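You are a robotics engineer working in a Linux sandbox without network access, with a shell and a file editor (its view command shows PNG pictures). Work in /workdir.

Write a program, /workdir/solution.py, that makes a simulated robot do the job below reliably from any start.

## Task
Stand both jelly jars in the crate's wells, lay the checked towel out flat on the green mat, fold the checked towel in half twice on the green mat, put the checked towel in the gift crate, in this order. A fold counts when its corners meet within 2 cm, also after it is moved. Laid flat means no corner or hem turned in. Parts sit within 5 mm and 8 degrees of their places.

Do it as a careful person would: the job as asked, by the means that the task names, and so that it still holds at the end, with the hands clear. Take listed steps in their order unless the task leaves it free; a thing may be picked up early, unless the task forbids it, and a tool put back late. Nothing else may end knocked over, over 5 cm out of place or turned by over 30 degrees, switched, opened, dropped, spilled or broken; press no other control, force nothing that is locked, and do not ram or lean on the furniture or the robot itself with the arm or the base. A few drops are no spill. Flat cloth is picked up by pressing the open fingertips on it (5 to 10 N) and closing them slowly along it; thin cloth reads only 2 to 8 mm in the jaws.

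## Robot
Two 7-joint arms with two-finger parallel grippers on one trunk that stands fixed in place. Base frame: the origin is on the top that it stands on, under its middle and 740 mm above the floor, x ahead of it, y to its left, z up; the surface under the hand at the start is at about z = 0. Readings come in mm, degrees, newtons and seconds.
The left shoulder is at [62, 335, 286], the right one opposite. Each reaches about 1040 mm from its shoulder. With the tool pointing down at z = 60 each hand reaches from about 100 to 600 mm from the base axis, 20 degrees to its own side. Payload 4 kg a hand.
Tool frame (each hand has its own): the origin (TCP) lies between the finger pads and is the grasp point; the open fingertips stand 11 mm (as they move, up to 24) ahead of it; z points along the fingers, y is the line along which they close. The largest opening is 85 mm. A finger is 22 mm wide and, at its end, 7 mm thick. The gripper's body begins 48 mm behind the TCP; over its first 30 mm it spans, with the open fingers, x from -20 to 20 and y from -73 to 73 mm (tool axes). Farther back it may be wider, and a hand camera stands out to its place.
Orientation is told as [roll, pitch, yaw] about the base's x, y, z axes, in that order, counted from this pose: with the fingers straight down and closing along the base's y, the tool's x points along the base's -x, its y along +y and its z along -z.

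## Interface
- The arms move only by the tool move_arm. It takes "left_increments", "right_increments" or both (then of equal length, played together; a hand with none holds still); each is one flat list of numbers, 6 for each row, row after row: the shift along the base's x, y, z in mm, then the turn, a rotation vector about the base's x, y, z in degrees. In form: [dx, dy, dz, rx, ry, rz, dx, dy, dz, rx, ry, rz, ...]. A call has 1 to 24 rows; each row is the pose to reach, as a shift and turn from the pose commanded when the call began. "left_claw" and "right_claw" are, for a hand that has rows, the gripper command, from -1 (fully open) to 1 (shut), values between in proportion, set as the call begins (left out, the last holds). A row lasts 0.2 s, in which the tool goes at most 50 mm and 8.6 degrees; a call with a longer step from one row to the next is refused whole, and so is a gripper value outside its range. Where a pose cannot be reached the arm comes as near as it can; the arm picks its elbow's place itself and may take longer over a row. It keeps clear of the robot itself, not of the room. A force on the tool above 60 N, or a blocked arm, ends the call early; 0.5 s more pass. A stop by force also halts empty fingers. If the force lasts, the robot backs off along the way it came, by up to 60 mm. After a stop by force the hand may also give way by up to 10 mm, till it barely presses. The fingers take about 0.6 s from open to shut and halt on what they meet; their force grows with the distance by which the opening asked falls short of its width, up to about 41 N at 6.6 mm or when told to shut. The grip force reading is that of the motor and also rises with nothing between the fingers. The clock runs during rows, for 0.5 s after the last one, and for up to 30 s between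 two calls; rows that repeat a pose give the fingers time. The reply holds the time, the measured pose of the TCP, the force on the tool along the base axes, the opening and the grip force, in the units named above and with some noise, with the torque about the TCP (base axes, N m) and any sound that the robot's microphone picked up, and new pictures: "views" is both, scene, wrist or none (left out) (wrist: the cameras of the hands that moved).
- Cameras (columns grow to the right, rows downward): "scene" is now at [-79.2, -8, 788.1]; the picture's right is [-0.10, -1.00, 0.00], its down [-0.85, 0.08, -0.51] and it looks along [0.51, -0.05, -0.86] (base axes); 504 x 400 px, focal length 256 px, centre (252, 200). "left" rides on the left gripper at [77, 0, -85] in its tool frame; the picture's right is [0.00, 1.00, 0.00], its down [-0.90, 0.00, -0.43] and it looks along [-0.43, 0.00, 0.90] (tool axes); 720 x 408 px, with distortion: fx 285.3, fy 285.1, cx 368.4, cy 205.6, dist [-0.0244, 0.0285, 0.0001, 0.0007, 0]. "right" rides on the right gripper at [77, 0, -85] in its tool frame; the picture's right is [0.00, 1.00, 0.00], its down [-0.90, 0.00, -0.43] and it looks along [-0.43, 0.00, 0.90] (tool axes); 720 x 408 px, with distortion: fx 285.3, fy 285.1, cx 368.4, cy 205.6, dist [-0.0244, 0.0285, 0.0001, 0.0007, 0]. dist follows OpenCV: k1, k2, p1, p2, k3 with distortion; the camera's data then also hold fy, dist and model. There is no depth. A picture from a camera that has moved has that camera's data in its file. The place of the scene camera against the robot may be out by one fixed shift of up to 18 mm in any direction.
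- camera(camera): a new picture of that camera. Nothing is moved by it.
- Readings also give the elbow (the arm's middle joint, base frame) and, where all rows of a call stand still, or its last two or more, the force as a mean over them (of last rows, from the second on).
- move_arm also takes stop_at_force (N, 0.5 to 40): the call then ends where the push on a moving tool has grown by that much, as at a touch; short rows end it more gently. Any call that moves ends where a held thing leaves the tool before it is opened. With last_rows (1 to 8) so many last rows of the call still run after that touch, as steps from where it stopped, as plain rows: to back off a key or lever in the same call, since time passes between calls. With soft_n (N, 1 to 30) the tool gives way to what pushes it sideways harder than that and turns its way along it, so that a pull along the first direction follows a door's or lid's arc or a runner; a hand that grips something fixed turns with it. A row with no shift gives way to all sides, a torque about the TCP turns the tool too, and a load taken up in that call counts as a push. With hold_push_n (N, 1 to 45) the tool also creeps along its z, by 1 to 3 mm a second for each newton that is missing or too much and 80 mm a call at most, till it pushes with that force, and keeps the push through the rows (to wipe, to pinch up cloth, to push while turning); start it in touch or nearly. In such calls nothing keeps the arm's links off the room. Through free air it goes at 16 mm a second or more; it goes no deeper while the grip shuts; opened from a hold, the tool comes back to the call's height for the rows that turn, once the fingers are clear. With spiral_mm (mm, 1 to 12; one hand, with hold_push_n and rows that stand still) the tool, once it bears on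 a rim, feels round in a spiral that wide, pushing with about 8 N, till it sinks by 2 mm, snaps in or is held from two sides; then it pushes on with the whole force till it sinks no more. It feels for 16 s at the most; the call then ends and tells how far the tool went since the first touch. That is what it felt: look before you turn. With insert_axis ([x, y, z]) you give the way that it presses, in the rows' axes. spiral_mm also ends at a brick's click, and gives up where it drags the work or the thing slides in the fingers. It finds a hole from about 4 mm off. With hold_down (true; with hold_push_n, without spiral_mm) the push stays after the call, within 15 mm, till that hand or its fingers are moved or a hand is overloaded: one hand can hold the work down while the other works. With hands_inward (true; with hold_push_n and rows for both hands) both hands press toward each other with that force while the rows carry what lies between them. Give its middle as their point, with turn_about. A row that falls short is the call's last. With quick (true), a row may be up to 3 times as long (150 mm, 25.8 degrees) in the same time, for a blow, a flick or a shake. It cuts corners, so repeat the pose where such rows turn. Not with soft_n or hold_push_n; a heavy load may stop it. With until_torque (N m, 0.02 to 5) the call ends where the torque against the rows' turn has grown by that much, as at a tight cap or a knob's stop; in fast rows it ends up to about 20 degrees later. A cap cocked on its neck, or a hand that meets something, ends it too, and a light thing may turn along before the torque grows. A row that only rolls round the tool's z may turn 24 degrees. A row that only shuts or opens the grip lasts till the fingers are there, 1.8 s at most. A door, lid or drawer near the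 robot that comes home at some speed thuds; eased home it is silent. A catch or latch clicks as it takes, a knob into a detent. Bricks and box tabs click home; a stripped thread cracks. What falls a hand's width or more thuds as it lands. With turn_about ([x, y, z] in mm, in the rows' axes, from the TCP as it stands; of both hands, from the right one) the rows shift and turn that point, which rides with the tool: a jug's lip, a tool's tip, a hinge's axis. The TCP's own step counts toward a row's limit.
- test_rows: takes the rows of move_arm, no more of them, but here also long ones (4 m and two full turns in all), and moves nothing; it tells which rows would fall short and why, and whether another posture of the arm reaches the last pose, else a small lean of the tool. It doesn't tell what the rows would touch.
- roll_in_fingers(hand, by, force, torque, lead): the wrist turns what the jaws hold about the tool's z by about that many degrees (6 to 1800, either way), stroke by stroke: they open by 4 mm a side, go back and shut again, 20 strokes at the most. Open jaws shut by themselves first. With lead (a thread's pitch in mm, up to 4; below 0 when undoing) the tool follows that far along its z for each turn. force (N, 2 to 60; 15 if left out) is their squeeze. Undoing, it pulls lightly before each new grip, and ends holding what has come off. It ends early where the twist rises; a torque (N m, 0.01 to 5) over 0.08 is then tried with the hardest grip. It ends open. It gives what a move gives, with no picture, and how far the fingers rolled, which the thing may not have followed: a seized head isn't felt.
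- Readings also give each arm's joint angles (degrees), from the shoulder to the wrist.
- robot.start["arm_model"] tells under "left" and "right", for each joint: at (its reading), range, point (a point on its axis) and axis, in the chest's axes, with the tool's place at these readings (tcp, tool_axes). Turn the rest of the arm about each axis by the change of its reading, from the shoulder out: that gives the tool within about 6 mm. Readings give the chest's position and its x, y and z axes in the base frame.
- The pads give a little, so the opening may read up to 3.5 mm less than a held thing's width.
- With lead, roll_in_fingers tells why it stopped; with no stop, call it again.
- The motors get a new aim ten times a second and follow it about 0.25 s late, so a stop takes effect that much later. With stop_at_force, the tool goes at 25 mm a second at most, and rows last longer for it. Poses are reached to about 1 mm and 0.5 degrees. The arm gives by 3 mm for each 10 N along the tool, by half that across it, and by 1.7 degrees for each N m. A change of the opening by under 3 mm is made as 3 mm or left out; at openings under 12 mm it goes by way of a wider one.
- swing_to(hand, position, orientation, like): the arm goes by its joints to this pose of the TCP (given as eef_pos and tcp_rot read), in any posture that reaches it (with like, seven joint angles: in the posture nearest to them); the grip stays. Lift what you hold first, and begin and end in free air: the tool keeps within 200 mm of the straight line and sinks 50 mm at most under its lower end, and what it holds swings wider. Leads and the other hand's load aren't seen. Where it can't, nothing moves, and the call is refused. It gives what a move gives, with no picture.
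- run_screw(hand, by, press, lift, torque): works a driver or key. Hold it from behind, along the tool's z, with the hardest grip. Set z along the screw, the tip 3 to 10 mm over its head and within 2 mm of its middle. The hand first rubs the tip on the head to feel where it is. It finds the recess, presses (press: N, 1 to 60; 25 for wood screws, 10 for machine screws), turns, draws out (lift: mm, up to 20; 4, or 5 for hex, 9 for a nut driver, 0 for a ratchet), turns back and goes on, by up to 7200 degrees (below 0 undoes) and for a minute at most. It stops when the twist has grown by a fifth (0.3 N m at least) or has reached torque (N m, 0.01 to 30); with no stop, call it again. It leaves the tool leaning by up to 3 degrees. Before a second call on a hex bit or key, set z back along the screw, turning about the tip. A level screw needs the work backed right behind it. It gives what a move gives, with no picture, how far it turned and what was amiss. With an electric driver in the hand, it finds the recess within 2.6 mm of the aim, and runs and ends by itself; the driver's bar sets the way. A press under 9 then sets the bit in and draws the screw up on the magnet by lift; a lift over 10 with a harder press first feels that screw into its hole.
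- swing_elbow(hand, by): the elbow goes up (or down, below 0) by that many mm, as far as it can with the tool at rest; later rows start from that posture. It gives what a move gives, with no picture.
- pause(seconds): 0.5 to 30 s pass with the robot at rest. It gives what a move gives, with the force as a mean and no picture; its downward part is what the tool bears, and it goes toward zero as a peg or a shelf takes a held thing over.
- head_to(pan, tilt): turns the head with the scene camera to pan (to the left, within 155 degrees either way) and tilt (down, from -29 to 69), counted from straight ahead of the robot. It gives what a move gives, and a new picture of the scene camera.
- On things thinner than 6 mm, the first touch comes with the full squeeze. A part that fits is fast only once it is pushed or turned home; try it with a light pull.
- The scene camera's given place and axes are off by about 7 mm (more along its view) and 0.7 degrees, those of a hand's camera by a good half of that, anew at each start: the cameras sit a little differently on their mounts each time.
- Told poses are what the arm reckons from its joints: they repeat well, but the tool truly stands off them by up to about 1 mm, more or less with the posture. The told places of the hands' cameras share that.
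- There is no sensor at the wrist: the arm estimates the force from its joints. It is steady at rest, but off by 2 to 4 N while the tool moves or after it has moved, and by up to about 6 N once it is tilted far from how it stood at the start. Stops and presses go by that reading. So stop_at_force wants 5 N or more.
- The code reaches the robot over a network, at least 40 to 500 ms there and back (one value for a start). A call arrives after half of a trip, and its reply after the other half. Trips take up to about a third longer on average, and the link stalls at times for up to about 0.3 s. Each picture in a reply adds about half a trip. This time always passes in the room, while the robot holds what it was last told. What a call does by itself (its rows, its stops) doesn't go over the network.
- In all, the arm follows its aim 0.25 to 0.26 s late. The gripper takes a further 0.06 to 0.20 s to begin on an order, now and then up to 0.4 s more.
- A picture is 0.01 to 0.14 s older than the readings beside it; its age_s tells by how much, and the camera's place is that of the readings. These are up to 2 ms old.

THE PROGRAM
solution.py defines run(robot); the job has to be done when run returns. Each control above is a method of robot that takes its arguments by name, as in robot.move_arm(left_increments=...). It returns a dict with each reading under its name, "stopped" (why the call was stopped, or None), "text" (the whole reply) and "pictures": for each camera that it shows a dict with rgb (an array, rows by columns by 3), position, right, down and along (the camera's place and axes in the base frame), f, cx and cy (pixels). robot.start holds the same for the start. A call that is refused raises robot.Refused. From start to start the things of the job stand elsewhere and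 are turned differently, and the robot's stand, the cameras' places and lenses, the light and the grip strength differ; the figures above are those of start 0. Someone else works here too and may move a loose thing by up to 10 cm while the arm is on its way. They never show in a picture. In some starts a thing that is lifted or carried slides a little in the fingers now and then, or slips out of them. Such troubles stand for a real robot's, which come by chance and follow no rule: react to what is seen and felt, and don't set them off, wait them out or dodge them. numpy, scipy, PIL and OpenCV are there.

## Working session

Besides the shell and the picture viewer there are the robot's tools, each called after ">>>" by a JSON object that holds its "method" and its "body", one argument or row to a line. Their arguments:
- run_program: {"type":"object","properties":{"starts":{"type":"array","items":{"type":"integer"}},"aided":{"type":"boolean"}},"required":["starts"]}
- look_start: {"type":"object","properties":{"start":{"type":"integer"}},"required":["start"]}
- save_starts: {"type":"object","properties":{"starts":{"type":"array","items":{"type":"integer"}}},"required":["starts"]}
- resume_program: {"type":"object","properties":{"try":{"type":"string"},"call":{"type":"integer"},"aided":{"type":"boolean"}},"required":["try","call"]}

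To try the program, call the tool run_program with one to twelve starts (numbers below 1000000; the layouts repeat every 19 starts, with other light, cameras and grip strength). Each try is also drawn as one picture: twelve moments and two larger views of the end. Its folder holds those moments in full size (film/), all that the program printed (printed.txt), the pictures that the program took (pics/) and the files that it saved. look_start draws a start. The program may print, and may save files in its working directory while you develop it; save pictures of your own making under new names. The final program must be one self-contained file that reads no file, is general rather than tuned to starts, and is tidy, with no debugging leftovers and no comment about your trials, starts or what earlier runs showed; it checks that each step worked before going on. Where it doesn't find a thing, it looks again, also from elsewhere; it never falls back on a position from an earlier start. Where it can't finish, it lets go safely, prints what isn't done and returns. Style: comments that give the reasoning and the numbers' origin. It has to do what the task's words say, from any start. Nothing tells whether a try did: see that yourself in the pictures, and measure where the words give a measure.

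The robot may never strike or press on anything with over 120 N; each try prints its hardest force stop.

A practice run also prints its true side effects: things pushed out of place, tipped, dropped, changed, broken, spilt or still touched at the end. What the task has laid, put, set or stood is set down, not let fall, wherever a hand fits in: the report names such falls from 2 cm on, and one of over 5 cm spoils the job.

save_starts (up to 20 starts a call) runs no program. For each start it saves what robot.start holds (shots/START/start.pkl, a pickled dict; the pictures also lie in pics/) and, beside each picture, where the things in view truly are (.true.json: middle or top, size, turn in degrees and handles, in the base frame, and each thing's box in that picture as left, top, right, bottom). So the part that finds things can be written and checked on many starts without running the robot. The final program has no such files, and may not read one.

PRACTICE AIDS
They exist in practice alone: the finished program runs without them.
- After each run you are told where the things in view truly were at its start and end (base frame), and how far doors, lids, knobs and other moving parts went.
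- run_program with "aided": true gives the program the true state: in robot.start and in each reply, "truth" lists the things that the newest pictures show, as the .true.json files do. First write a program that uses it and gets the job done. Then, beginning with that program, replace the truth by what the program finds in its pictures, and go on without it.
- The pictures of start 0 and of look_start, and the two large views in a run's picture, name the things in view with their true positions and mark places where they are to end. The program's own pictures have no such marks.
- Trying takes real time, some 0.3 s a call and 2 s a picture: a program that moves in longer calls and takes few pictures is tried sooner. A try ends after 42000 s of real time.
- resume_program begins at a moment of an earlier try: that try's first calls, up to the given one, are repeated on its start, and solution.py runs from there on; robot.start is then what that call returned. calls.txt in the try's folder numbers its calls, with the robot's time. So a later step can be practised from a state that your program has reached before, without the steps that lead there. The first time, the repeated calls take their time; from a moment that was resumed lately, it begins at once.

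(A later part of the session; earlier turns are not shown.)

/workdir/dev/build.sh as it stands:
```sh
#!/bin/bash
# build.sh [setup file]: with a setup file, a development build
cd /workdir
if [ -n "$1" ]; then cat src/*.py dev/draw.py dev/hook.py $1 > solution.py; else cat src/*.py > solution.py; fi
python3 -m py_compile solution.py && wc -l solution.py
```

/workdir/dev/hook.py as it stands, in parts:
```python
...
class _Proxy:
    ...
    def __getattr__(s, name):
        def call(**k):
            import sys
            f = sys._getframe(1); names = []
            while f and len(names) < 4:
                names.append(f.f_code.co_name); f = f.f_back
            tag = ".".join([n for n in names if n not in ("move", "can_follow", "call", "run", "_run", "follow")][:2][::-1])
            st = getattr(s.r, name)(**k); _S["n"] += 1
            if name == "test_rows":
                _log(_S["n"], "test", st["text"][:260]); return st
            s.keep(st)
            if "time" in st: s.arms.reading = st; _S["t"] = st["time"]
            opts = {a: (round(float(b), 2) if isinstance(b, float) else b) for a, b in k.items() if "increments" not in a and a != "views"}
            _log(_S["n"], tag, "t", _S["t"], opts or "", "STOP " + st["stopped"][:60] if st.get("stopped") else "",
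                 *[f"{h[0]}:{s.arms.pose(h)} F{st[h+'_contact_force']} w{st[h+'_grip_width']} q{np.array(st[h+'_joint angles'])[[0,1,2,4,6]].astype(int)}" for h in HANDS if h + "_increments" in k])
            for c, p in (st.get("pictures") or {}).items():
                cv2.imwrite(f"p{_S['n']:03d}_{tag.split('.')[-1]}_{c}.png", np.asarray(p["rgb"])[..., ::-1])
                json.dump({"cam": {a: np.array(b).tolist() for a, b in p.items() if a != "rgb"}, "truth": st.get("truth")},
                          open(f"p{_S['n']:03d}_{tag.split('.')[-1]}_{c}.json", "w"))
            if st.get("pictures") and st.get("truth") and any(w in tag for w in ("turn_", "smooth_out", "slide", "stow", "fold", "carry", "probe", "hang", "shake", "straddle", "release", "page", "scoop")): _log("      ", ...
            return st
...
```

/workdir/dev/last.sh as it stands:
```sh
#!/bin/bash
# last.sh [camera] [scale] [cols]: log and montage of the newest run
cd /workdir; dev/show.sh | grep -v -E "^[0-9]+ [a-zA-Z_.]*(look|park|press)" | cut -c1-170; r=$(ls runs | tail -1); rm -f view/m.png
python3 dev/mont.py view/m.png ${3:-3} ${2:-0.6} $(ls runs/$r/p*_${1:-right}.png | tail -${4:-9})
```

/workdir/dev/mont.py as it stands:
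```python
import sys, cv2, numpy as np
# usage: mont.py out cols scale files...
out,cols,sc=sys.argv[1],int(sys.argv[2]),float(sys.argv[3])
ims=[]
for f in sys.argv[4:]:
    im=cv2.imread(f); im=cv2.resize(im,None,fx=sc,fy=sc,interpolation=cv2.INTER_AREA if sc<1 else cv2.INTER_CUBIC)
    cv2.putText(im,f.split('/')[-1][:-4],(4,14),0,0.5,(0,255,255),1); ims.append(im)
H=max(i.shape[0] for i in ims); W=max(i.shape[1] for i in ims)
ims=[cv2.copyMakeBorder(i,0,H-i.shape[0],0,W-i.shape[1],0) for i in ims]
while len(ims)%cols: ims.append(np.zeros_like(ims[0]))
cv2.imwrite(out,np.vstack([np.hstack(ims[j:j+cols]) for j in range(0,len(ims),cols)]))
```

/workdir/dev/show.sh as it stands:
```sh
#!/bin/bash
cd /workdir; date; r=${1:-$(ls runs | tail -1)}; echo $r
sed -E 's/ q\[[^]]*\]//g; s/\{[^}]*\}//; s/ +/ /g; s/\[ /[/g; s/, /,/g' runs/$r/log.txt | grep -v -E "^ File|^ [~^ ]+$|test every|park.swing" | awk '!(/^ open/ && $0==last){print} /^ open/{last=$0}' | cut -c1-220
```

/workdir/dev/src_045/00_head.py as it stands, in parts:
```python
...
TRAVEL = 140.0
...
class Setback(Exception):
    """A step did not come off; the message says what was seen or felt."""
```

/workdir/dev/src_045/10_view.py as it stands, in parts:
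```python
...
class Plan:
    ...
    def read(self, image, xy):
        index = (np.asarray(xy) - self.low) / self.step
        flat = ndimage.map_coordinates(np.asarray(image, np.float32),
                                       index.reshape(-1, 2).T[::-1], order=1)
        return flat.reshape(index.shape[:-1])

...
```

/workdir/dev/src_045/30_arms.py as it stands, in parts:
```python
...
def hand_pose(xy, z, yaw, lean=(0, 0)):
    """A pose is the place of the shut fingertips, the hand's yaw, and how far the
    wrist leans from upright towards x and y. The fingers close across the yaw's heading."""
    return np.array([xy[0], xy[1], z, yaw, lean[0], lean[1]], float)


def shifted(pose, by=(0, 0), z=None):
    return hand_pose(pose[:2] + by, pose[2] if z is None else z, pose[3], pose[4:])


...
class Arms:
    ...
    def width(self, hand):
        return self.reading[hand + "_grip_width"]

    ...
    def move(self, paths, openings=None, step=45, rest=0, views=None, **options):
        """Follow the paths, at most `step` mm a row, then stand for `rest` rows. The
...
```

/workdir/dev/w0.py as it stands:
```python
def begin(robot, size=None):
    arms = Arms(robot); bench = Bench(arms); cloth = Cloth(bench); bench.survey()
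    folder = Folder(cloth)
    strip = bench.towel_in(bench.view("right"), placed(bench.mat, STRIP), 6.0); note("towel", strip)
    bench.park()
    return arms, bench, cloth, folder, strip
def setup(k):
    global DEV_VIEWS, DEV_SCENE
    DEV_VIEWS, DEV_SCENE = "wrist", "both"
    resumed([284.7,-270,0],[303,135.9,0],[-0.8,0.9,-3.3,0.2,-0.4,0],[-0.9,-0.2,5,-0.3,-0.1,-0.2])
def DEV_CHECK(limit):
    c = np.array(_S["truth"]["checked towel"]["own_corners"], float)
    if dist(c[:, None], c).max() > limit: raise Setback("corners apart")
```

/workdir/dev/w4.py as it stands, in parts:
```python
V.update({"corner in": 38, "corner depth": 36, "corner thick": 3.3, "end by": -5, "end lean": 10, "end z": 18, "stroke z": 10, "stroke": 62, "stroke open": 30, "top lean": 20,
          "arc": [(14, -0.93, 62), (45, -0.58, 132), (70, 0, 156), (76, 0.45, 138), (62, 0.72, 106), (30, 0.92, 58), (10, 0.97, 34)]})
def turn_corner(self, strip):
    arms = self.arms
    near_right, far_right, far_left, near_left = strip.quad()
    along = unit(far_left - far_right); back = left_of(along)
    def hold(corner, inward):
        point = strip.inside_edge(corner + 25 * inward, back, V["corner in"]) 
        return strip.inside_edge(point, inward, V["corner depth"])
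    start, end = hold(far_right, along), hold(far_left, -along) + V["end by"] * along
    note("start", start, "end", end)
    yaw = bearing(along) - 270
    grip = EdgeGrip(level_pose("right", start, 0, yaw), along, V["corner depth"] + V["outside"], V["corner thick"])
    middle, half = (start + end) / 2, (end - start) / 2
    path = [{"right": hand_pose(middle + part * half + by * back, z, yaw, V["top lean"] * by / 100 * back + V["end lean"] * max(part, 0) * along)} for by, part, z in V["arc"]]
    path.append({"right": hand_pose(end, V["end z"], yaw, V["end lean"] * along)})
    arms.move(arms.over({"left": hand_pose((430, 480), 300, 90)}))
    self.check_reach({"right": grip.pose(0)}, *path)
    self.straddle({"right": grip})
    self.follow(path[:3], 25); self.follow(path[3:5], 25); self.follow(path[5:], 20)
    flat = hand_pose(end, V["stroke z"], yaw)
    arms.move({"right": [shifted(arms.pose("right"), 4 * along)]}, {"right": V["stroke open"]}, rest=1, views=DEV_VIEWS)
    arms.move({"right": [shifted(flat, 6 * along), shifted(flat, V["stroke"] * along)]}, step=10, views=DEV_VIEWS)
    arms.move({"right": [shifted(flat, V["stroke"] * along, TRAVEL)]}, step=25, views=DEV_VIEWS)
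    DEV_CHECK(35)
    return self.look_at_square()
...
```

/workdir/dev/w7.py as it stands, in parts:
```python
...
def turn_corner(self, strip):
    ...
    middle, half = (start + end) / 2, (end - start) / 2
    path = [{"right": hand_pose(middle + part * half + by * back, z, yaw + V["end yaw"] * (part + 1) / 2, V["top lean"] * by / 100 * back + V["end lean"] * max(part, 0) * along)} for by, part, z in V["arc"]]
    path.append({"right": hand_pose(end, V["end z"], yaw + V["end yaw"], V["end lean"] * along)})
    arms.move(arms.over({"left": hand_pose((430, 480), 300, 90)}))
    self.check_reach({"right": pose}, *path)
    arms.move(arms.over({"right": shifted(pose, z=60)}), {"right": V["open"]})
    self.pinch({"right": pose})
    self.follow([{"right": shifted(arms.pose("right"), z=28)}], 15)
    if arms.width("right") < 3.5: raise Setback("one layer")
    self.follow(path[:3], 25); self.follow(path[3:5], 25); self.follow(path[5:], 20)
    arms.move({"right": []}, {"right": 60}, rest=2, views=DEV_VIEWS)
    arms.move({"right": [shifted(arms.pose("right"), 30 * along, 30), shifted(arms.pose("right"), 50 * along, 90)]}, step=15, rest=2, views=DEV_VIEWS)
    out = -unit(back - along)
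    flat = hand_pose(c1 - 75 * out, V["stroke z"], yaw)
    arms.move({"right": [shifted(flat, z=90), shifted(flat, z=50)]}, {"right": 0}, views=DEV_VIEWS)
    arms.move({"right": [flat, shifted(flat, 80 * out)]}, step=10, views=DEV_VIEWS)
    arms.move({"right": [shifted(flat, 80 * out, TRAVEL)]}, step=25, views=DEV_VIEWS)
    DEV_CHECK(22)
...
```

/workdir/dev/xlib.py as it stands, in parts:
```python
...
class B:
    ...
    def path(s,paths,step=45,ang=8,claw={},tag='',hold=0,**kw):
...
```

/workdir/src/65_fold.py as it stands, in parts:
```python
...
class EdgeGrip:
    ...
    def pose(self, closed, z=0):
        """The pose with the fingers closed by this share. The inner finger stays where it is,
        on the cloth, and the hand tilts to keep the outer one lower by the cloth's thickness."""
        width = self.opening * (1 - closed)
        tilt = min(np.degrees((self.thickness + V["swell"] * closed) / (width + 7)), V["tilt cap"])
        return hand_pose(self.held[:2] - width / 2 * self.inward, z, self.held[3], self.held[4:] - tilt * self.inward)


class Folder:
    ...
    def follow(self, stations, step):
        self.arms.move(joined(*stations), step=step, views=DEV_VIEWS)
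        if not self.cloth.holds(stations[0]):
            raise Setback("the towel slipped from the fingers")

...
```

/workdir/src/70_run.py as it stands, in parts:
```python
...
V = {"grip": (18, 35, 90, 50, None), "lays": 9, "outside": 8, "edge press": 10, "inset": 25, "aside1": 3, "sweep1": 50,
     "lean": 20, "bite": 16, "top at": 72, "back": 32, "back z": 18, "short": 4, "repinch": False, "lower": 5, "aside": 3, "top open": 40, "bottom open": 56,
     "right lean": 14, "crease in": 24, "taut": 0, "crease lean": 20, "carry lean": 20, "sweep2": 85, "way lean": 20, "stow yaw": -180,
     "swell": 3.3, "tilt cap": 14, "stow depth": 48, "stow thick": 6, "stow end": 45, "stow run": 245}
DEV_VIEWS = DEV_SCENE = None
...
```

View /workdir/view/m.png

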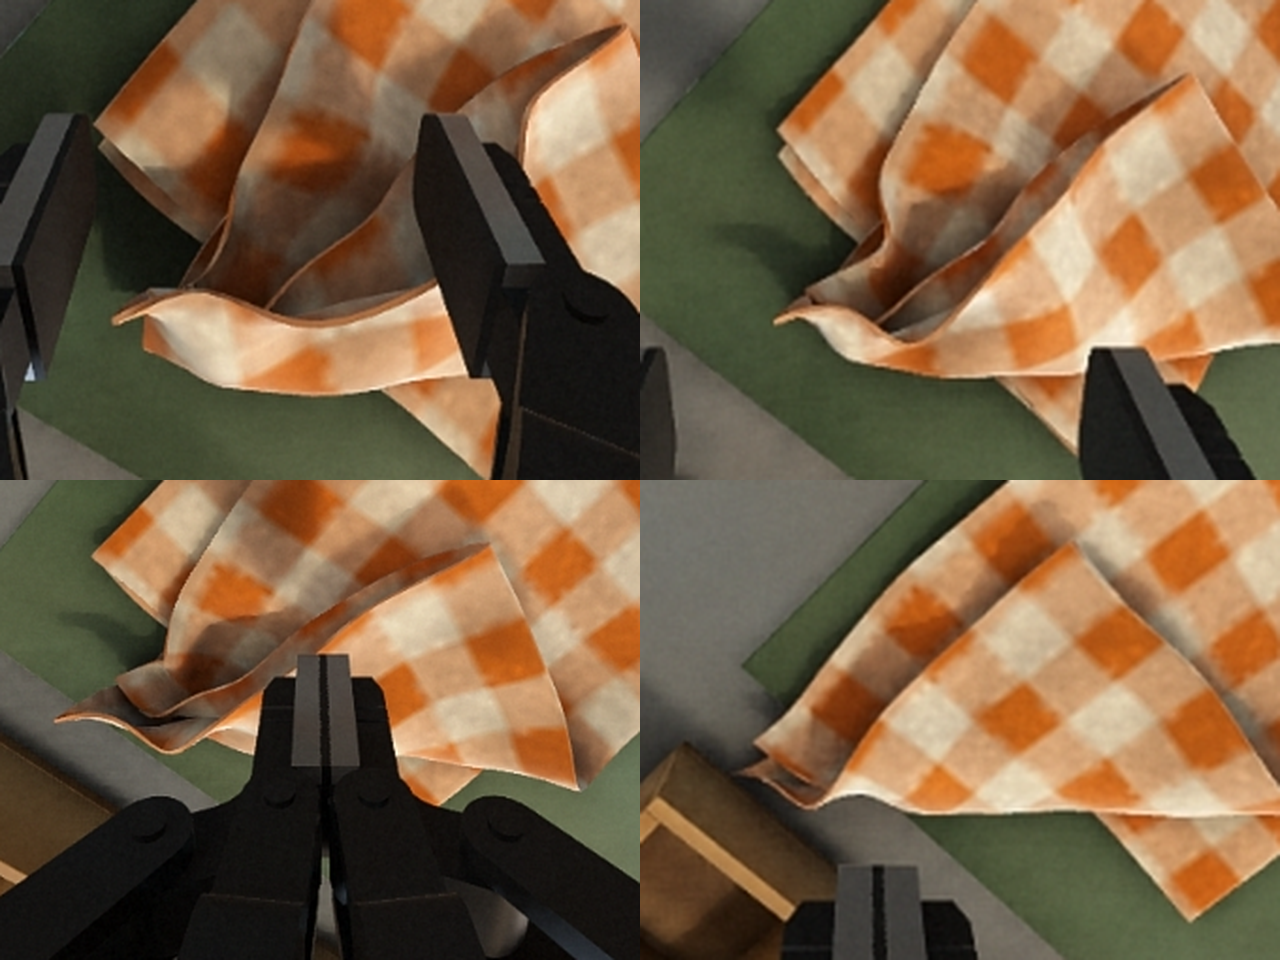

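```bash
cd /workdir && python3 - <<'E'
s=open('dev/w4.py').read()
s=s.replace('"corner depth": 36','"corner depth": 58').replace('"corner thick": 3.3','"corner thick": 3.1, "swell": 0, "tilt cap": 8').replace('"stroke": 62','"stroke": 84').replace('"corner in": 38','"corner in": 34')
s=s.replace('middle + part * half + by * back, z, yaw','middle + part * half + by * back, 18 + (z - 18) * np.linalg.norm(half) / 182, yaw')
s=s.replace('''    self.follow(path[:3], 25);''','''    if arms.width("right") < 3.5: raise Setback("one layer")
    self.follow(path[:3], 25);''')
s=s.replace("DEV_CHECK(35)","DEV_CHECK(24)")
open('dev/w4.py','w').write(s)
E
dev/build.sh "dev/w0.py dev/w6lib.py dev/w4.py"
```

```text
1775 solution.py
```

>>> {"method": "resume_program", "body": {
  "try": "039_start7",
  "call": 79,
  "aided": true
}}

```text
start 7: the program ran to its end; ended at 248 s after 18 calls; force stops 0; side effects: none; picture: runs/060_start7/film.png
truly, at the start (base frame, mm): cactus jelly jar middle [473.0, 343.0, 41.0], turned 130.0 degrees; cactus jelly jar middle [281.0, 343.0, 41.0], turned -121.0 degrees; checked towel middle [612.0, -312.0, 19.0], its own corners [[735.0, -411.0, 16.0], [636.0, -414.0, 5.0], [522.0, -248.0, 1.0], [665.0, -242.0, 24.0]], 22% lying open; green mat top [285.0, -270.0, 2.0], turned 90.0 degrees; gift crate top [269.0, 135.0, 5.0], turned 90.0 degrees; gift crate middle [303.0, 135.0, 20.0], turned 90.0 degrees
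truly, at the end (base frame, mm): cactus jelly jar middle [473.0, 343.0, 41.0], turned 130.0 degrees; cactus jelly jar middle [281.0, 343.0, 41.0], turned -121.0 degrees; checked towel middle [383.0, -113.0, 7.0], its own corners [[447.0, -39.0, 3.0], [453.0, -41.0, 8.0], [446.0, 20.0, 2.0], [440.0, 4.0, 15.0]], 29% lying open; green mat top [285.0, -270.0, 2.0], turned 90.0 degrees; gift crate top [269.0, 135.0, 5.0], turned 90.0 degrees; gift crate middle [303.0, 135.0, 20.0], turned 90.0 degrees; press lid middle [348.0, 515.0, 21.0], turned 90.0 degrees; press lever middle [190.0, 480.0, 25.0], turned 180.0 degrees; press base middle [310.0, 730.0, 14.0], turned 90.0 degrees
0.49 | ^^^^^^^^^
  File "solution.py", line 1774, in _run
    square = folder.fold_across(strip)
  File "solution.py", line 1769, in turn_corner
    DEV_CHECK(24)
    ~~~~~~~~~^^^^
  File "solution.py", line 1679, in DEV_CHECK
    if dist(c[:, None], c).max() > limit: raise Setback("corners apart")
                                          ^^^^^^^^^^^^^^^^^^^^^^^^^^^^^^
<run_path>.Setback: corners apart
 | sim 248s wall 377s
```

```bash
cd /workdir && dev/last.sh right 0.6 3 12
```

```text
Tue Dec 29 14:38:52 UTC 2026
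060_start7
TOWEL 0 area 0.49 open 0.5 top 19.0 own [[447,-39,3],[451,-41,9],[451,-472,5],[444,-471,3]] d03 432 d12 431 d01 7 d23 7 dmax 433
NOTE start [419.2 -417.9] end [419. -100.5]
2 turn_corner t 219.1 l:[430.1 480.4 299.4 90. 0.2 -0.1] F[-0.9,-0.6,-0.4] w85.2
4 turn_corner.straddle t 223.4 r:[418.7 -451.3 69.5 -179.3 0.2 -2.7] F[1.4,1.9,2.5] w66.5
5 turn_corner.straddle t 224.4 r:[420.2 -451.4 8.7 -179.3 0.1 -2.5] F[-1.0,0.8,1.2] w66.5
 open 0.51 top 19.0 own [[447,-39,3],[451,-41,9],[451,-472,5],[444,-471,3]] d03 432 d12 431 d01 7 d23 7 dmax 433
 open 0.51 top 18.0 own [[447,-39,3],[451,-41,9],[451,-472,5],[444,-471,3]] d03 432 d12 431 d01 7 d23 7 dmax 433
8 turn_corner.straddle t 229.2 r:[420.8 -448.4 0.3 -179.6 -0.1 -2.1] F[-1.9,-7.8,11.9] w52.8
9 turn_corner.straddle t 230.6 r:[420.8 -437.1 3.4 -179.2 -0.2 -4.1] F[0.3,-8.1,12.9] w37.7
10 turn_corner.straddle t 232.2 r:[419.5 -427.6 5. -179.5 0.1 -6.9] F[0.4,-7.9,11.3] w20.9
11 turn_corner.straddle t 234.1 r:[417.5 -415.2 4.6 -179.3 0.2 -8.8] F[-1.3,-3.7,8.0] w9.6
 open 0.47 top 31.0 own [[447,-39,3],[454,-45,8],[447,-427,4],[439,-417,4]] d03 378 d12 382 d01 10 d23 13 dmax 388
12 turn_corner.straddle t 235.2 r:[416.3 -412.9 24.9 -179.3 0.4 -9.1] F[-0.5,1.2,-0.2] w9.1
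 open 0.47 top 51.0 own [[447,-39,3],[454,-45,8],[446,-423,24],[438,-414,25]] d03 376 d12 378 d01 10 d23 12 dmax 385
13 turn_corner t 237.8 r:[349.2 -259.8 139. -179.2 -14.1 -0.1] F[1.1,-0.5,0.8] w9.1
 open 0.32 top 165.0 own [[447,-39,3],[454,-45,8],[378,-269,148],[370,-261,145]] d03 275 d12 275 d01 10 d23 12 dmax 281
14 turn_corner t 239.8 r:[357.5 -145. 93.5 -179.2 -12.6 7. ] F[0.0,-0.3,1.3] w9.1
 open 0.29 top 120.0 own [[447,-39,3],[453,-45,8],[386,-153,103],[379,-146,99]] d03 159 d12 159 d01 10 d23 11 dmax 163
15 turn_corner t 242.0 r:[419.4 -101. 18.2 -179.4 -0. 10. ] F[-2.2,1.0,1.6] w9.1
 open 0.26 top 49.0 own [[447,-39,3],[453,-44,8],[449,-110,22],[441,-102,19]] d03 65 d12 68 d01 9 d23 12 dmax 74
16 turn_corner t 243.0 r:[418.8 -97.5 18.4 -179.4 -0. 10. ] F[-1.1,-2.2,0.1] w30.5
 open 0.26 top 47.0 own [[447,-39,3],[453,-45,9],[455,-109,12],[444,-102,17]] d03 65 d12 64 d01 10 d23 14 dmax 71
17 turn_corner t 245.7 r:[418.2 -16.3 10.4 -179.3 -0.1 0.2] F[0.3,-0.9,0.4] w30.5
 open 0.25 top 57.0 own [[447,-39,3],[453,-41,8],[453,-28,17],[440,-24,16]] d03 21 d12 16 d01 8 d23 14 dmax 23
18 turn_corner t 247.5 r:[417.3 -16.9 140. -179.7 0.1 -0.1] F[-0.2,0.7,-0.5] w30.5
 open 0.29 top 26.0 own [[447,-39,3],[453,-41,8],[446,20,2],[440,4,15]] d03 45 d12 62 d01 8 d23 21 dmax 62
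Traceback (most recent call last):
<run_path>.Setback: corners apart
```

View /workdir/view/m.png

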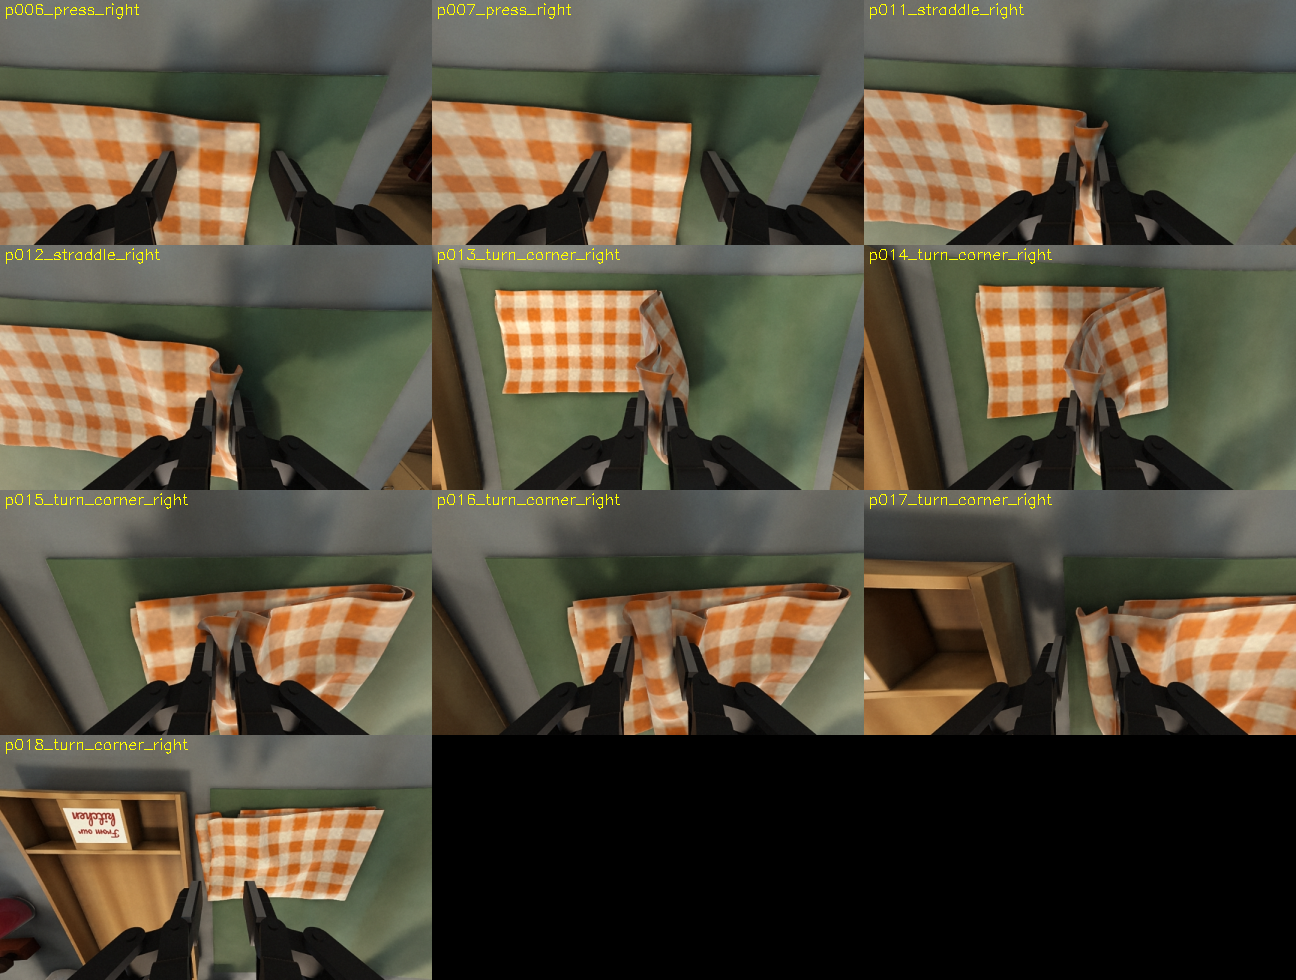

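```bash
cd /workdir && python3 - <<'E'
from PIL import Image
r='runs/060_start7/'
ims=[Image.open(r+f).crop(b).resize((640,480),Image.LANCZOS) for f,b in (('p012_straddle_right.png',(290,150,450,270)),('p015_turn_corner_right.png',(290,150,490,300)),('p017_turn_corner_right.png',(300,160,500,310)),('p018_turn_corner_right.png',(310,100,490,235)))]
m=Image.new('RGB',(1280,960))
for i,im in enumerate(ims): m.paste(im,(i%2*640,i//2*480))
m.save('view/m.png')
E
```

```text
(no output)
```

View /workdir/view/m.png

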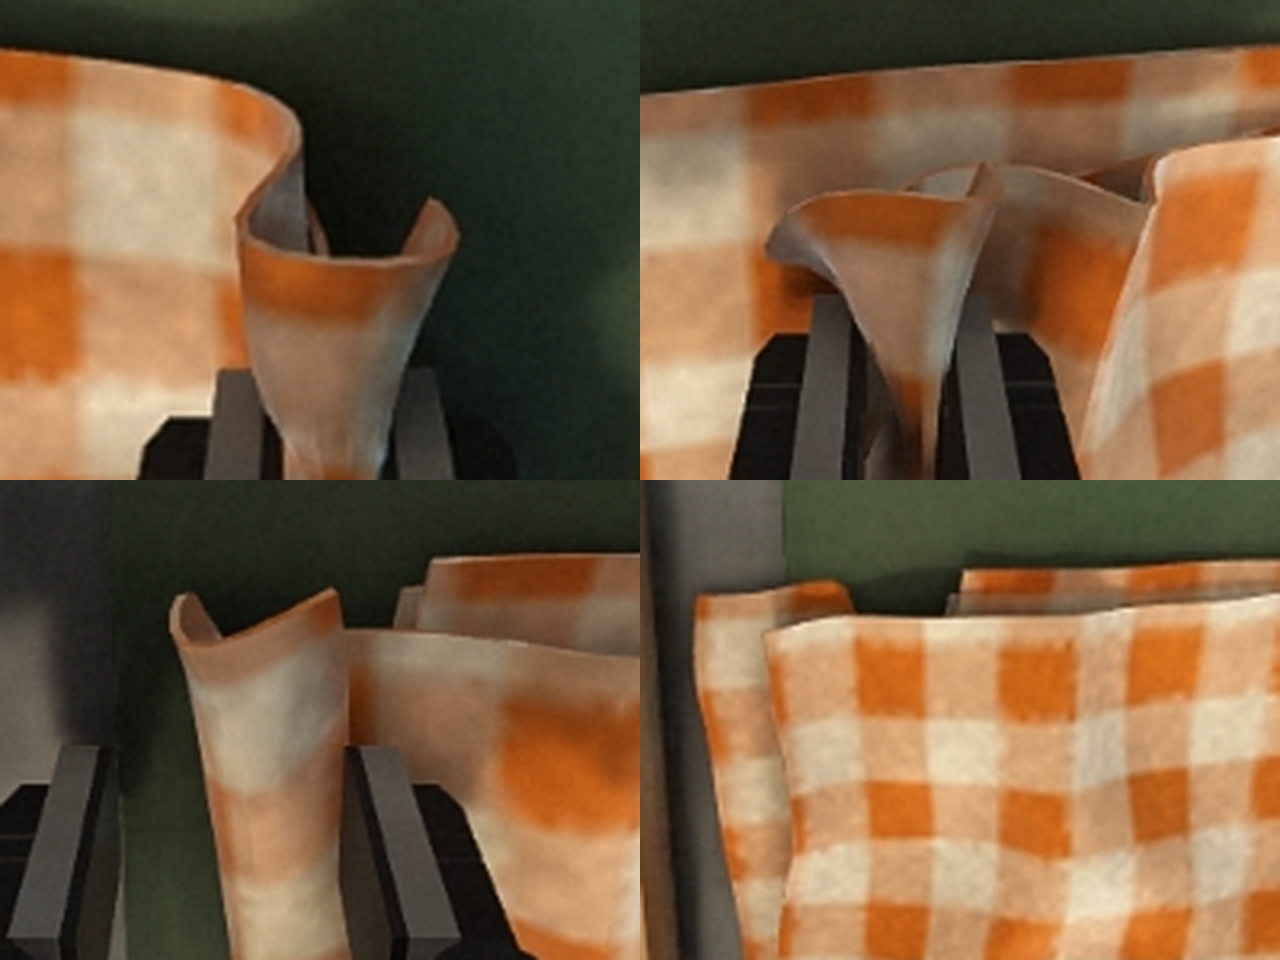

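```bash
cd /workdir && python3 - <<'E'
s=open('dev/w4.py').read()
a=s.index('    flat = hand_pose(end, V["stroke z"]'); b=s.index('    DEV_CHECK(24)')
s=s[:a]+'''    now = arms.pose("right")
    arms.move({"right": [shifted(now, 8 * along), shifted(now, 30 * along, now[2] + 3)]}, {"right": 76}, step=12, rest=2, views=DEV_VIEWS)
    arms.move({"right": [shifted(now, 36 * along, 50), shifted(now, 36 * along, TRAVEL)]}, step=20, rest=2, views=DEV_VIEWS)
'''+s[b:]
open('dev/w4.py','w').write(s)
E
dev/build.sh "dev/w0.py dev/w6lib.py dev/w4.py"
```

```text
1774 solution.py
```

>>> {"method": "resume_program", "body": {
  "try": "039_start7",
  "call": 79,
  "aided": true
}}

```text
start 7: the program ran to its end; ended at 243 s after 16 calls; force stops 0; side effects: none; picture: runs/061_start7/film.png
truly, at the start (base frame, mm): cactus jelly jar middle [473.0, 343.0, 41.0], turned 130.0 degrees; cactus jelly jar middle [281.0, 343.0, 41.0], turned -121.0 degrees; checked towel middle [612.0, -312.0, 19.0], its own corners [[735.0, -411.0, 16.0], [636.0, -414.0, 5.0], [522.0, -248.0, 1.0], [665.0, -242.0, 24.0]], 22% lying open; green mat top [285.0, -270.0, 2.0], turned 90.0 degrees; gift crate top [269.0, 135.0, 5.0], turned 90.0 degrees; gift crate middle [303.0, 135.0, 20.0], turned 90.0 degrees
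truly, at the end (base frame, mm): cactus jelly jar middle [473.0, 343.0, 41.0], turned 130.0 degrees; cactus jelly jar middle [281.0, 343.0, 41.0], turned -121.0 degrees; checked towel middle [385.0, -146.0, 8.0], its own corners [[447.0, -39.0, 3.0], [454.0, -45.0, 9.0], [447.0, -91.0, 28.0], [443.0, -81.0, 23.0]], 26% lying open; green mat top [285.0, -270.0, 2.0], turned 90.0 degrees; gift crate top [269.0, 135.0, 5.0], turned 90.0 degrees; gift crate middle [303.0, 135.0, 20.0], turned 90.0 degrees; press lid middle [348.0, 515.0, 21.0], turned 90.0 degrees; press lever middle [190.0, 480.0, 25.0], turned 180.0 degrees; press base middle [310.0, 730.0, 14.0], turned 90.0 degrees
0.49 | ^^^^^^^^^
  File "solution.py", line 1773, in _run
    square = folder.fold_across(strip)
  File "solution.py", line 1768, in turn_corner
    DEV_CHECK(24)
    ~~~~~~~~~^^^^
  File "solution.py", line 1679, in DEV_CHECK
    if dist(c[:, None], c).max() > limit: raise Setback("corners apart")
                                          ^^^^^^^^^^^^^^^^^^^^^^^^^^^^^^
<run_path>.Setback: corners apart
 | sim 243s wall 186s
```

```bash
cd /workdir && dev/last.sh right 0.6 3 12 | tail -n +9
```

```text
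7 turn_corner.straddle t 227.4 r:[421. -448.5 0.9 -179.8 -0.2 -2.4] F[-1.7,-5.3,12.5] w52.8
8 turn_corner.straddle t 228.3 r:[420.3 -437.4 3.5 -179.5 -0.2 -4. ] F[2.2,-9.4,11.6] w36.5
9 turn_corner.straddle t 229.8 r:[419.6 -425.8 4.9 -179.3 0.2 -6.8] F[1.3,-4.7,9.1] w19.7
10 turn_corner.straddle t 231.7 r:[417.9 -417.3 4.6 -179.2 0.3 -8.4] F[-0.4,-4.2,9.0] w6.5
 open 0.47 top 38.0 own [[447,-39,3],[454,-44,8],[442,-433,3],[440,-417,3]] d03 378 d12 389 d01 10 d23 16 dmax 394
11 turn_corner.straddle t 232.7 r:[416.2 -414.5 24.5 -179.1 0.5 -8.6] F[0.5,0.9,-0.6] w4.3
 open 0.47 top 56.0 own [[447,-39,3],[454,-44,8],[443,-427,25],[438,-414,23]] d03 376 d12 384 d01 10 d23 14 dmax 389
12 turn_corner t 235.3 r:[349. -259.7 138.3 -179.4 -14.1 -0. ] F[0.9,-0.8,2.2] w4.3
 open 0.32 top 167.0 own [[447,-39,3],[454,-44,8],[375,-270,147],[371,-260,142]] d03 272 d12 277 d01 10 d23 12 dmax 282
13 turn_corner t 237.3 r:[357.3 -145.8 94.5 -179.2 -12.7 6.6] F[0.0,0.0,1.6] w4.3
 open 0.29 top 122.0 own [[447,-39,3],[454,-44,8],[384,-155,104],[379,-145,98]] d03 158 d12 163 d01 10 d23 13 dmax 166
14 turn_corner t 239.3 r:[419. -100.7 18.5 -179.4 0.3 10.2] F[-0.6,0.6,1.7] w4.3
 open 0.26 top 48.0 own [[447,-39,4],[454,-44,9],[447,-109,23],[441,-100,17]] d03 63 d12 67 d01 10 d23 12 dmax 73
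15 turn_corner t 240.9 r:[419. -70.5 20.7 -179.4 0.1 10.1] F[-2.4,-0.2,2.1] w76.3
 open 0.26 top 28.0 own [[447,-39,3],[454,-45,9],[447,-91,28],[443,-81,23]] d03 47 d12 50 d01 11 d23 12 dmax 58
16 turn_corner t 243.3 r:[418.6 -64.7 140.4 -179.4 0.1 10.1] F[-0.9,0.7,-0.4] w76.3
Traceback (most recent call last):
<run_path>.Setback: corners apart
```

View /workdir/view/m.png

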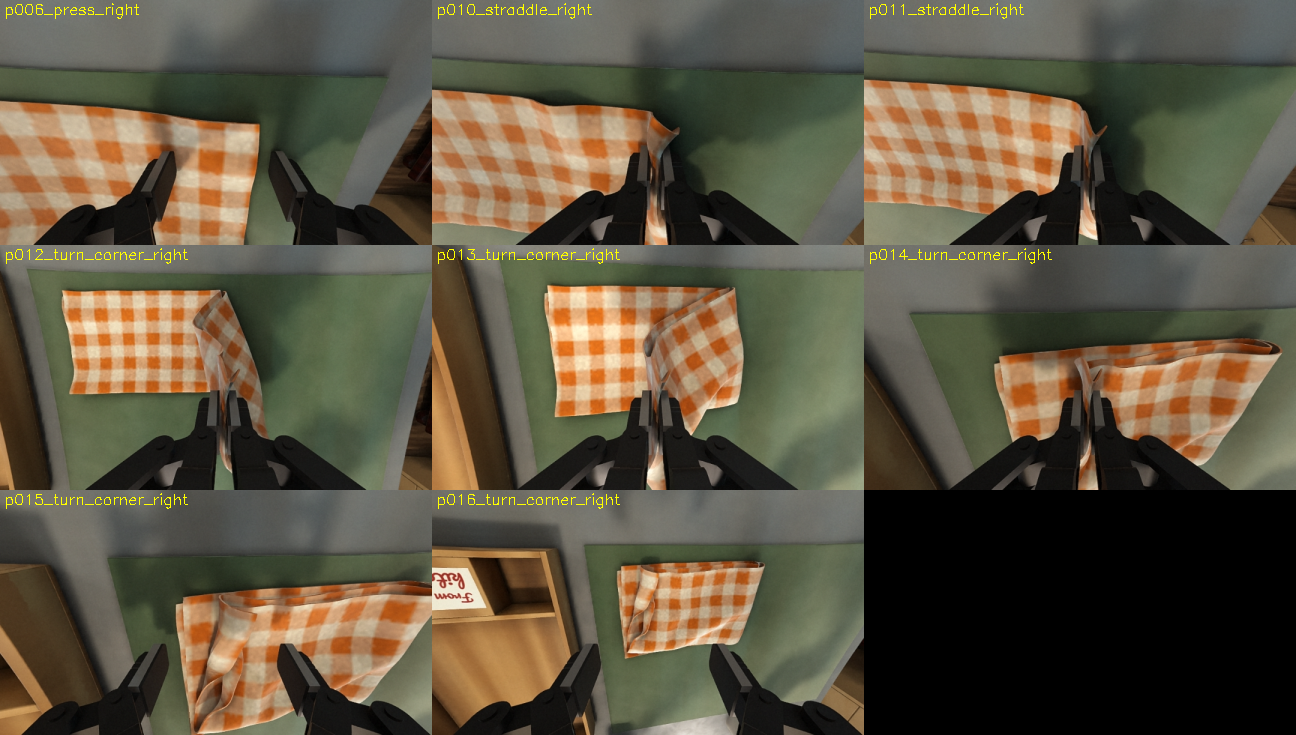

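```bash
cd /workdir && python3 - <<'E'
s=open('dev/w4.py').read()
a=s.index('    arms.move({"right": [shifted(now, 36 * along, 50)'); b=s.index('    DEV_CHECK(24)')
s=s[:a]+'''    arms.move({"right": [shifted(now, 30 * along, 60)]}, step=25)
    edge = end + V["corner depth"] * along
    def at(y, z): return hand_pose(edge + y * along, z, yaw, -20 * along)
    arms.move({"right": [at(-72, 60), at(-72, 40)]}, {"right": 0}, views=DEV_VIEWS)
    arms.move({"right": [at(-66, 17), at(-38, 17)]}, step=10, views=DEV_VIEWS)
    arms.move({"right": [at(-24, 23), at(-10, 20)]}, step=8, views=DEV_VIEWS)
    arms.move({"right": [at(-8, 11)]}, step=8, rest=2, views=DEV_VIEWS)
    arms.move({"right": [at(-8, 50), at(-40, TRAVEL)]}, step=20, rest=2, views=DEV_VIEWS)
'''+s[b:]
open('dev/w4.py','w').write(s)
E
sed -i 's/"turn_", /"turn_", "at", /' dev/hook.py; dev/build.sh "dev/w0.py dev/w6lib.py dev/w4.py"
```

```text
1781 solution.py
```

>>> {"method": "resume_program", "body": {
  "try": "039_start7",
  "call": 79,
  "aided": true
}}

```text
start 7: the program ran to its end; ended at 251 s after 21 calls; force stops 0; side effects: none; picture: runs/062_start7/film.png
truly, at the start (base frame, mm): cactus jelly jar middle [473.0, 343.0, 41.0], turned 130.0 degrees; cactus jelly jar middle [281.0, 343.0, 41.0], turned -121.0 degrees; checked towel middle [612.0, -312.0, 19.0], its own corners [[735.0, -411.0, 16.0], [636.0, -414.0, 5.0], [522.0, -248.0, 1.0], [665.0, -242.0, 24.0]], 22% lying open; green mat top [285.0, -270.0, 2.0], turned 90.0 degrees; gift crate top [269.0, 135.0, 5.0], turned 90.0 degrees; gift crate middle [303.0, 135.0, 20.0], turned 90.0 degrees
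truly, at the end (base frame, mm): cactus jelly jar middle [473.0, 343.0, 41.0], turned 130.0 degrees; cactus jelly jar middle [281.0, 343.0, 41.0], turned -121.0 degrees; checked towel middle [384.0, -146.0, 8.0], its own corners [[447.0, -39.0, 3.0], [455.0, -45.0, 7.0], [454.0, -43.0, 11.0], [444.0, -72.0, 23.0]], 26% lying open; green mat top [285.0, -270.0, 2.0], turned 90.0 degrees; gift crate top [269.0, 135.0, 5.0], turned 90.0 degrees; gift crate middle [303.0, 135.0, 20.0], turned 90.0 degrees; press lid middle [348.0, 515.0, 21.0], turned 90.0 degrees; press lever middle [190.0, 480.0, 25.0], turned 180.0 degrees; press base middle [310.0, 730.0, 14.0], turned 90.0 degrees
0.49 | ^^^^^^^^^
  File "solution.py", line 1780, in _run
    square = folder.fold_across(strip)
  File "solution.py", line 1775, in turn_corner
    DEV_CHECK(24)
    ~~~~~~~~~^^^^
  File "solution.py", line 1679, in DEV_CHECK
    if dist(c[:, None], c).max() > limit: raise Setback("corners apart")
                                          ^^^^^^^^^^^^^^^^^^^^^^^^^^^^^^
<run_path>.Setback: corners apart
 | sim 251s wall 277s
```

```bash
cd /workdir && dev/last.sh right 0.6 3 9 | tail -n +12
```

```text
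10 turn_corner.straddle t 231.8 r:[417.3 -415.3 4.7 -178.9 0.1 -8.5] F[-0.9,-4.6,10.5] w4.1
 open 0.47 top 33.0 own [[447,-39,3],[454,-45,8],[445,-418,7],[438,-415,3]] d03 376 d12 373 d01 10 d23 9 dmax 379
11 turn_corner.straddle t 232.8 r:[416.9 -413.6 23.6 -178.9 0.3 -8.6] F[0.2,0.9,-0.8] w4.1
 open 0.47 top 52.0 own [[447,-39,3],[454,-45,8],[445,-416,26],[438,-413,22]] d03 375 d12 372 d01 10 d23 9 dmax 378
12 turn_corner t 235.4 r:[349.2 -259.4 139.1 -179.5 -14. -0.3] F[0.6,-1.7,2.8] w4.1
 open 0.32 top 166.0 own [[447,-39,3],[454,-45,8],[376,-262,149],[370,-259,143]] d03 272 d12 270 d01 10 d23 9 dmax 276
13 turn_corner t 237.4 r:[357.2 -145.9 94. -179.3 -12.5 7.2] F[0.5,-1.1,1.0] w4.1
 open 0.28 top 121.0 own [[447,-39,3],[454,-45,8],[384,-147,103],[378,-145,97]] d03 158 d12 156 d01 10 d23 9 dmax 160
14 turn_corner t 239.5 r:[419.1 -101.1 17.6 -179.3 -0.1 9.6] F[-2.1,1.0,1.9] w4.1
 open 0.26 top 53.0 own [[447,-39,3],[454,-45,8],[447,-102,21],[440,-101,16]] d03 64 d12 59 d01 10 d23 9 dmax 66
15 turn_corner t 241.2 r:[418.6 -71.1 21. -179.4 -0. 9.6] F[-0.8,0.1,1.6] w76.1
 open 0.26 top 26.0 own [[447,-39,3],[454,-45,8],[454,-48,18],[444,-79,24]] d03 45 d12 10 d01 10 d23 33 dmax 45
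16 turn_corner t 242.2 r:[418.7 -71. 60.6 -179.5 -0.1 9.5] F[-0.7,1.4,0.5] w76.1
17 turn_corner t 243.7 r:[419.3 -114.5 39.9 -179.1 0.3 -19.7] F[1.1,1.0,1.7] w0.0
18 turn_corner t 245.6 r:[418.6 -80. 16.5 -179.6 0. -20. ] F[0.5,-0.3,0.5] w0.0
 open 0.26 top 26.0 own [[447,-39,3],[454,-45,8],[454,-48,18],[444,-71,22]] d03 37 d12 10 d01 10 d23 25 dmax 37
19 turn_corner t 247.0 r:[419.3 -52.7 20.1 -179.6 0. -20. ] F[2.0,-0.1,1.8] w0.0
 open 0.26 top 26.0 own [[447,-39,3],[454,-45,8],[453,-47,17],[444,-73,23]] d03 40 d12 9 d01 10 d23 28 dmax 40
20 turn_corner t 248.4 r:[418. -50.7 10.6 -179.2 0.6 -20.1] F[0.7,2.1,2.3] w0.0
 open 0.26 top 26.0 own [[447,-39,3],[455,-45,4],[454,-43,5],[444,-73,23]] d03 40 d12 2 d01 10 d23 36 dmax 40
21 turn_corner t 250.9 r:[418.7 -82.4 140.4 -179.1 0.1 -20. ] F[0.9,1.7,0.7] w0.0
 open 0.26 top 26.0 own [[447,-39,3],[455,-45,7],[454,-43,11],[444,-72,23]] d03 39 d12 5 d01 11 d23 33 dmax 39
Traceback (most recent call last):
<run_path>.Setback: corners apart
```

View /workdir/view/m.png

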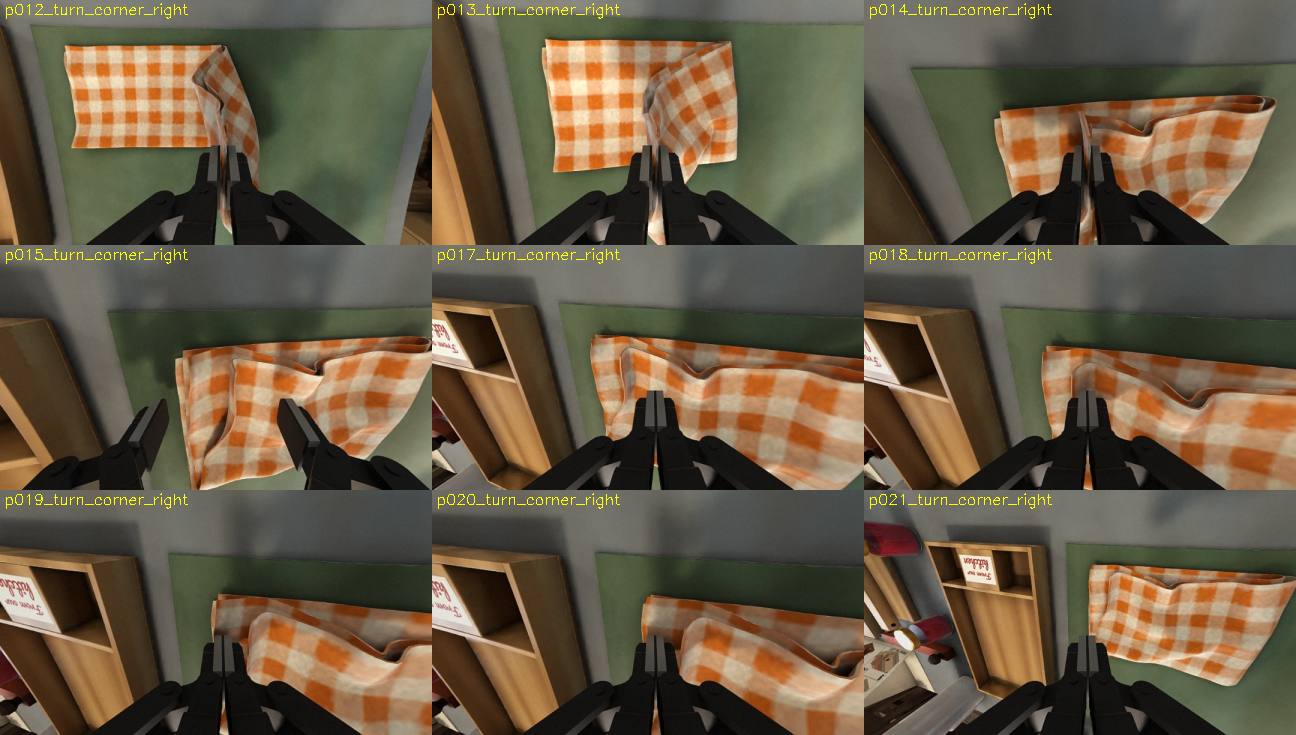

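```bash
cd /workdir && python3 - <<'E'
from PIL import Image
r='runs/062_start7/'
ims=[Image.open(r+f).crop(b).resize((640,480),Image.LANCZOS) for f,b in (('p015_turn_corner_right.png',(270,150,590,390)),('p017_turn_corner_right.png',(250,130,490,310)),('p020_turn_corner_right.png',(330,150,570,330)),('p021_turn_corner_right.png',(360,100,600,280)))]
m=Image.new('RGB',(1280,960))
for i,im in enumerate(ims): m.paste(im,(i%2*640,i//2*480))
m.save('view/m.png')
E
```

```text
(no output)
```

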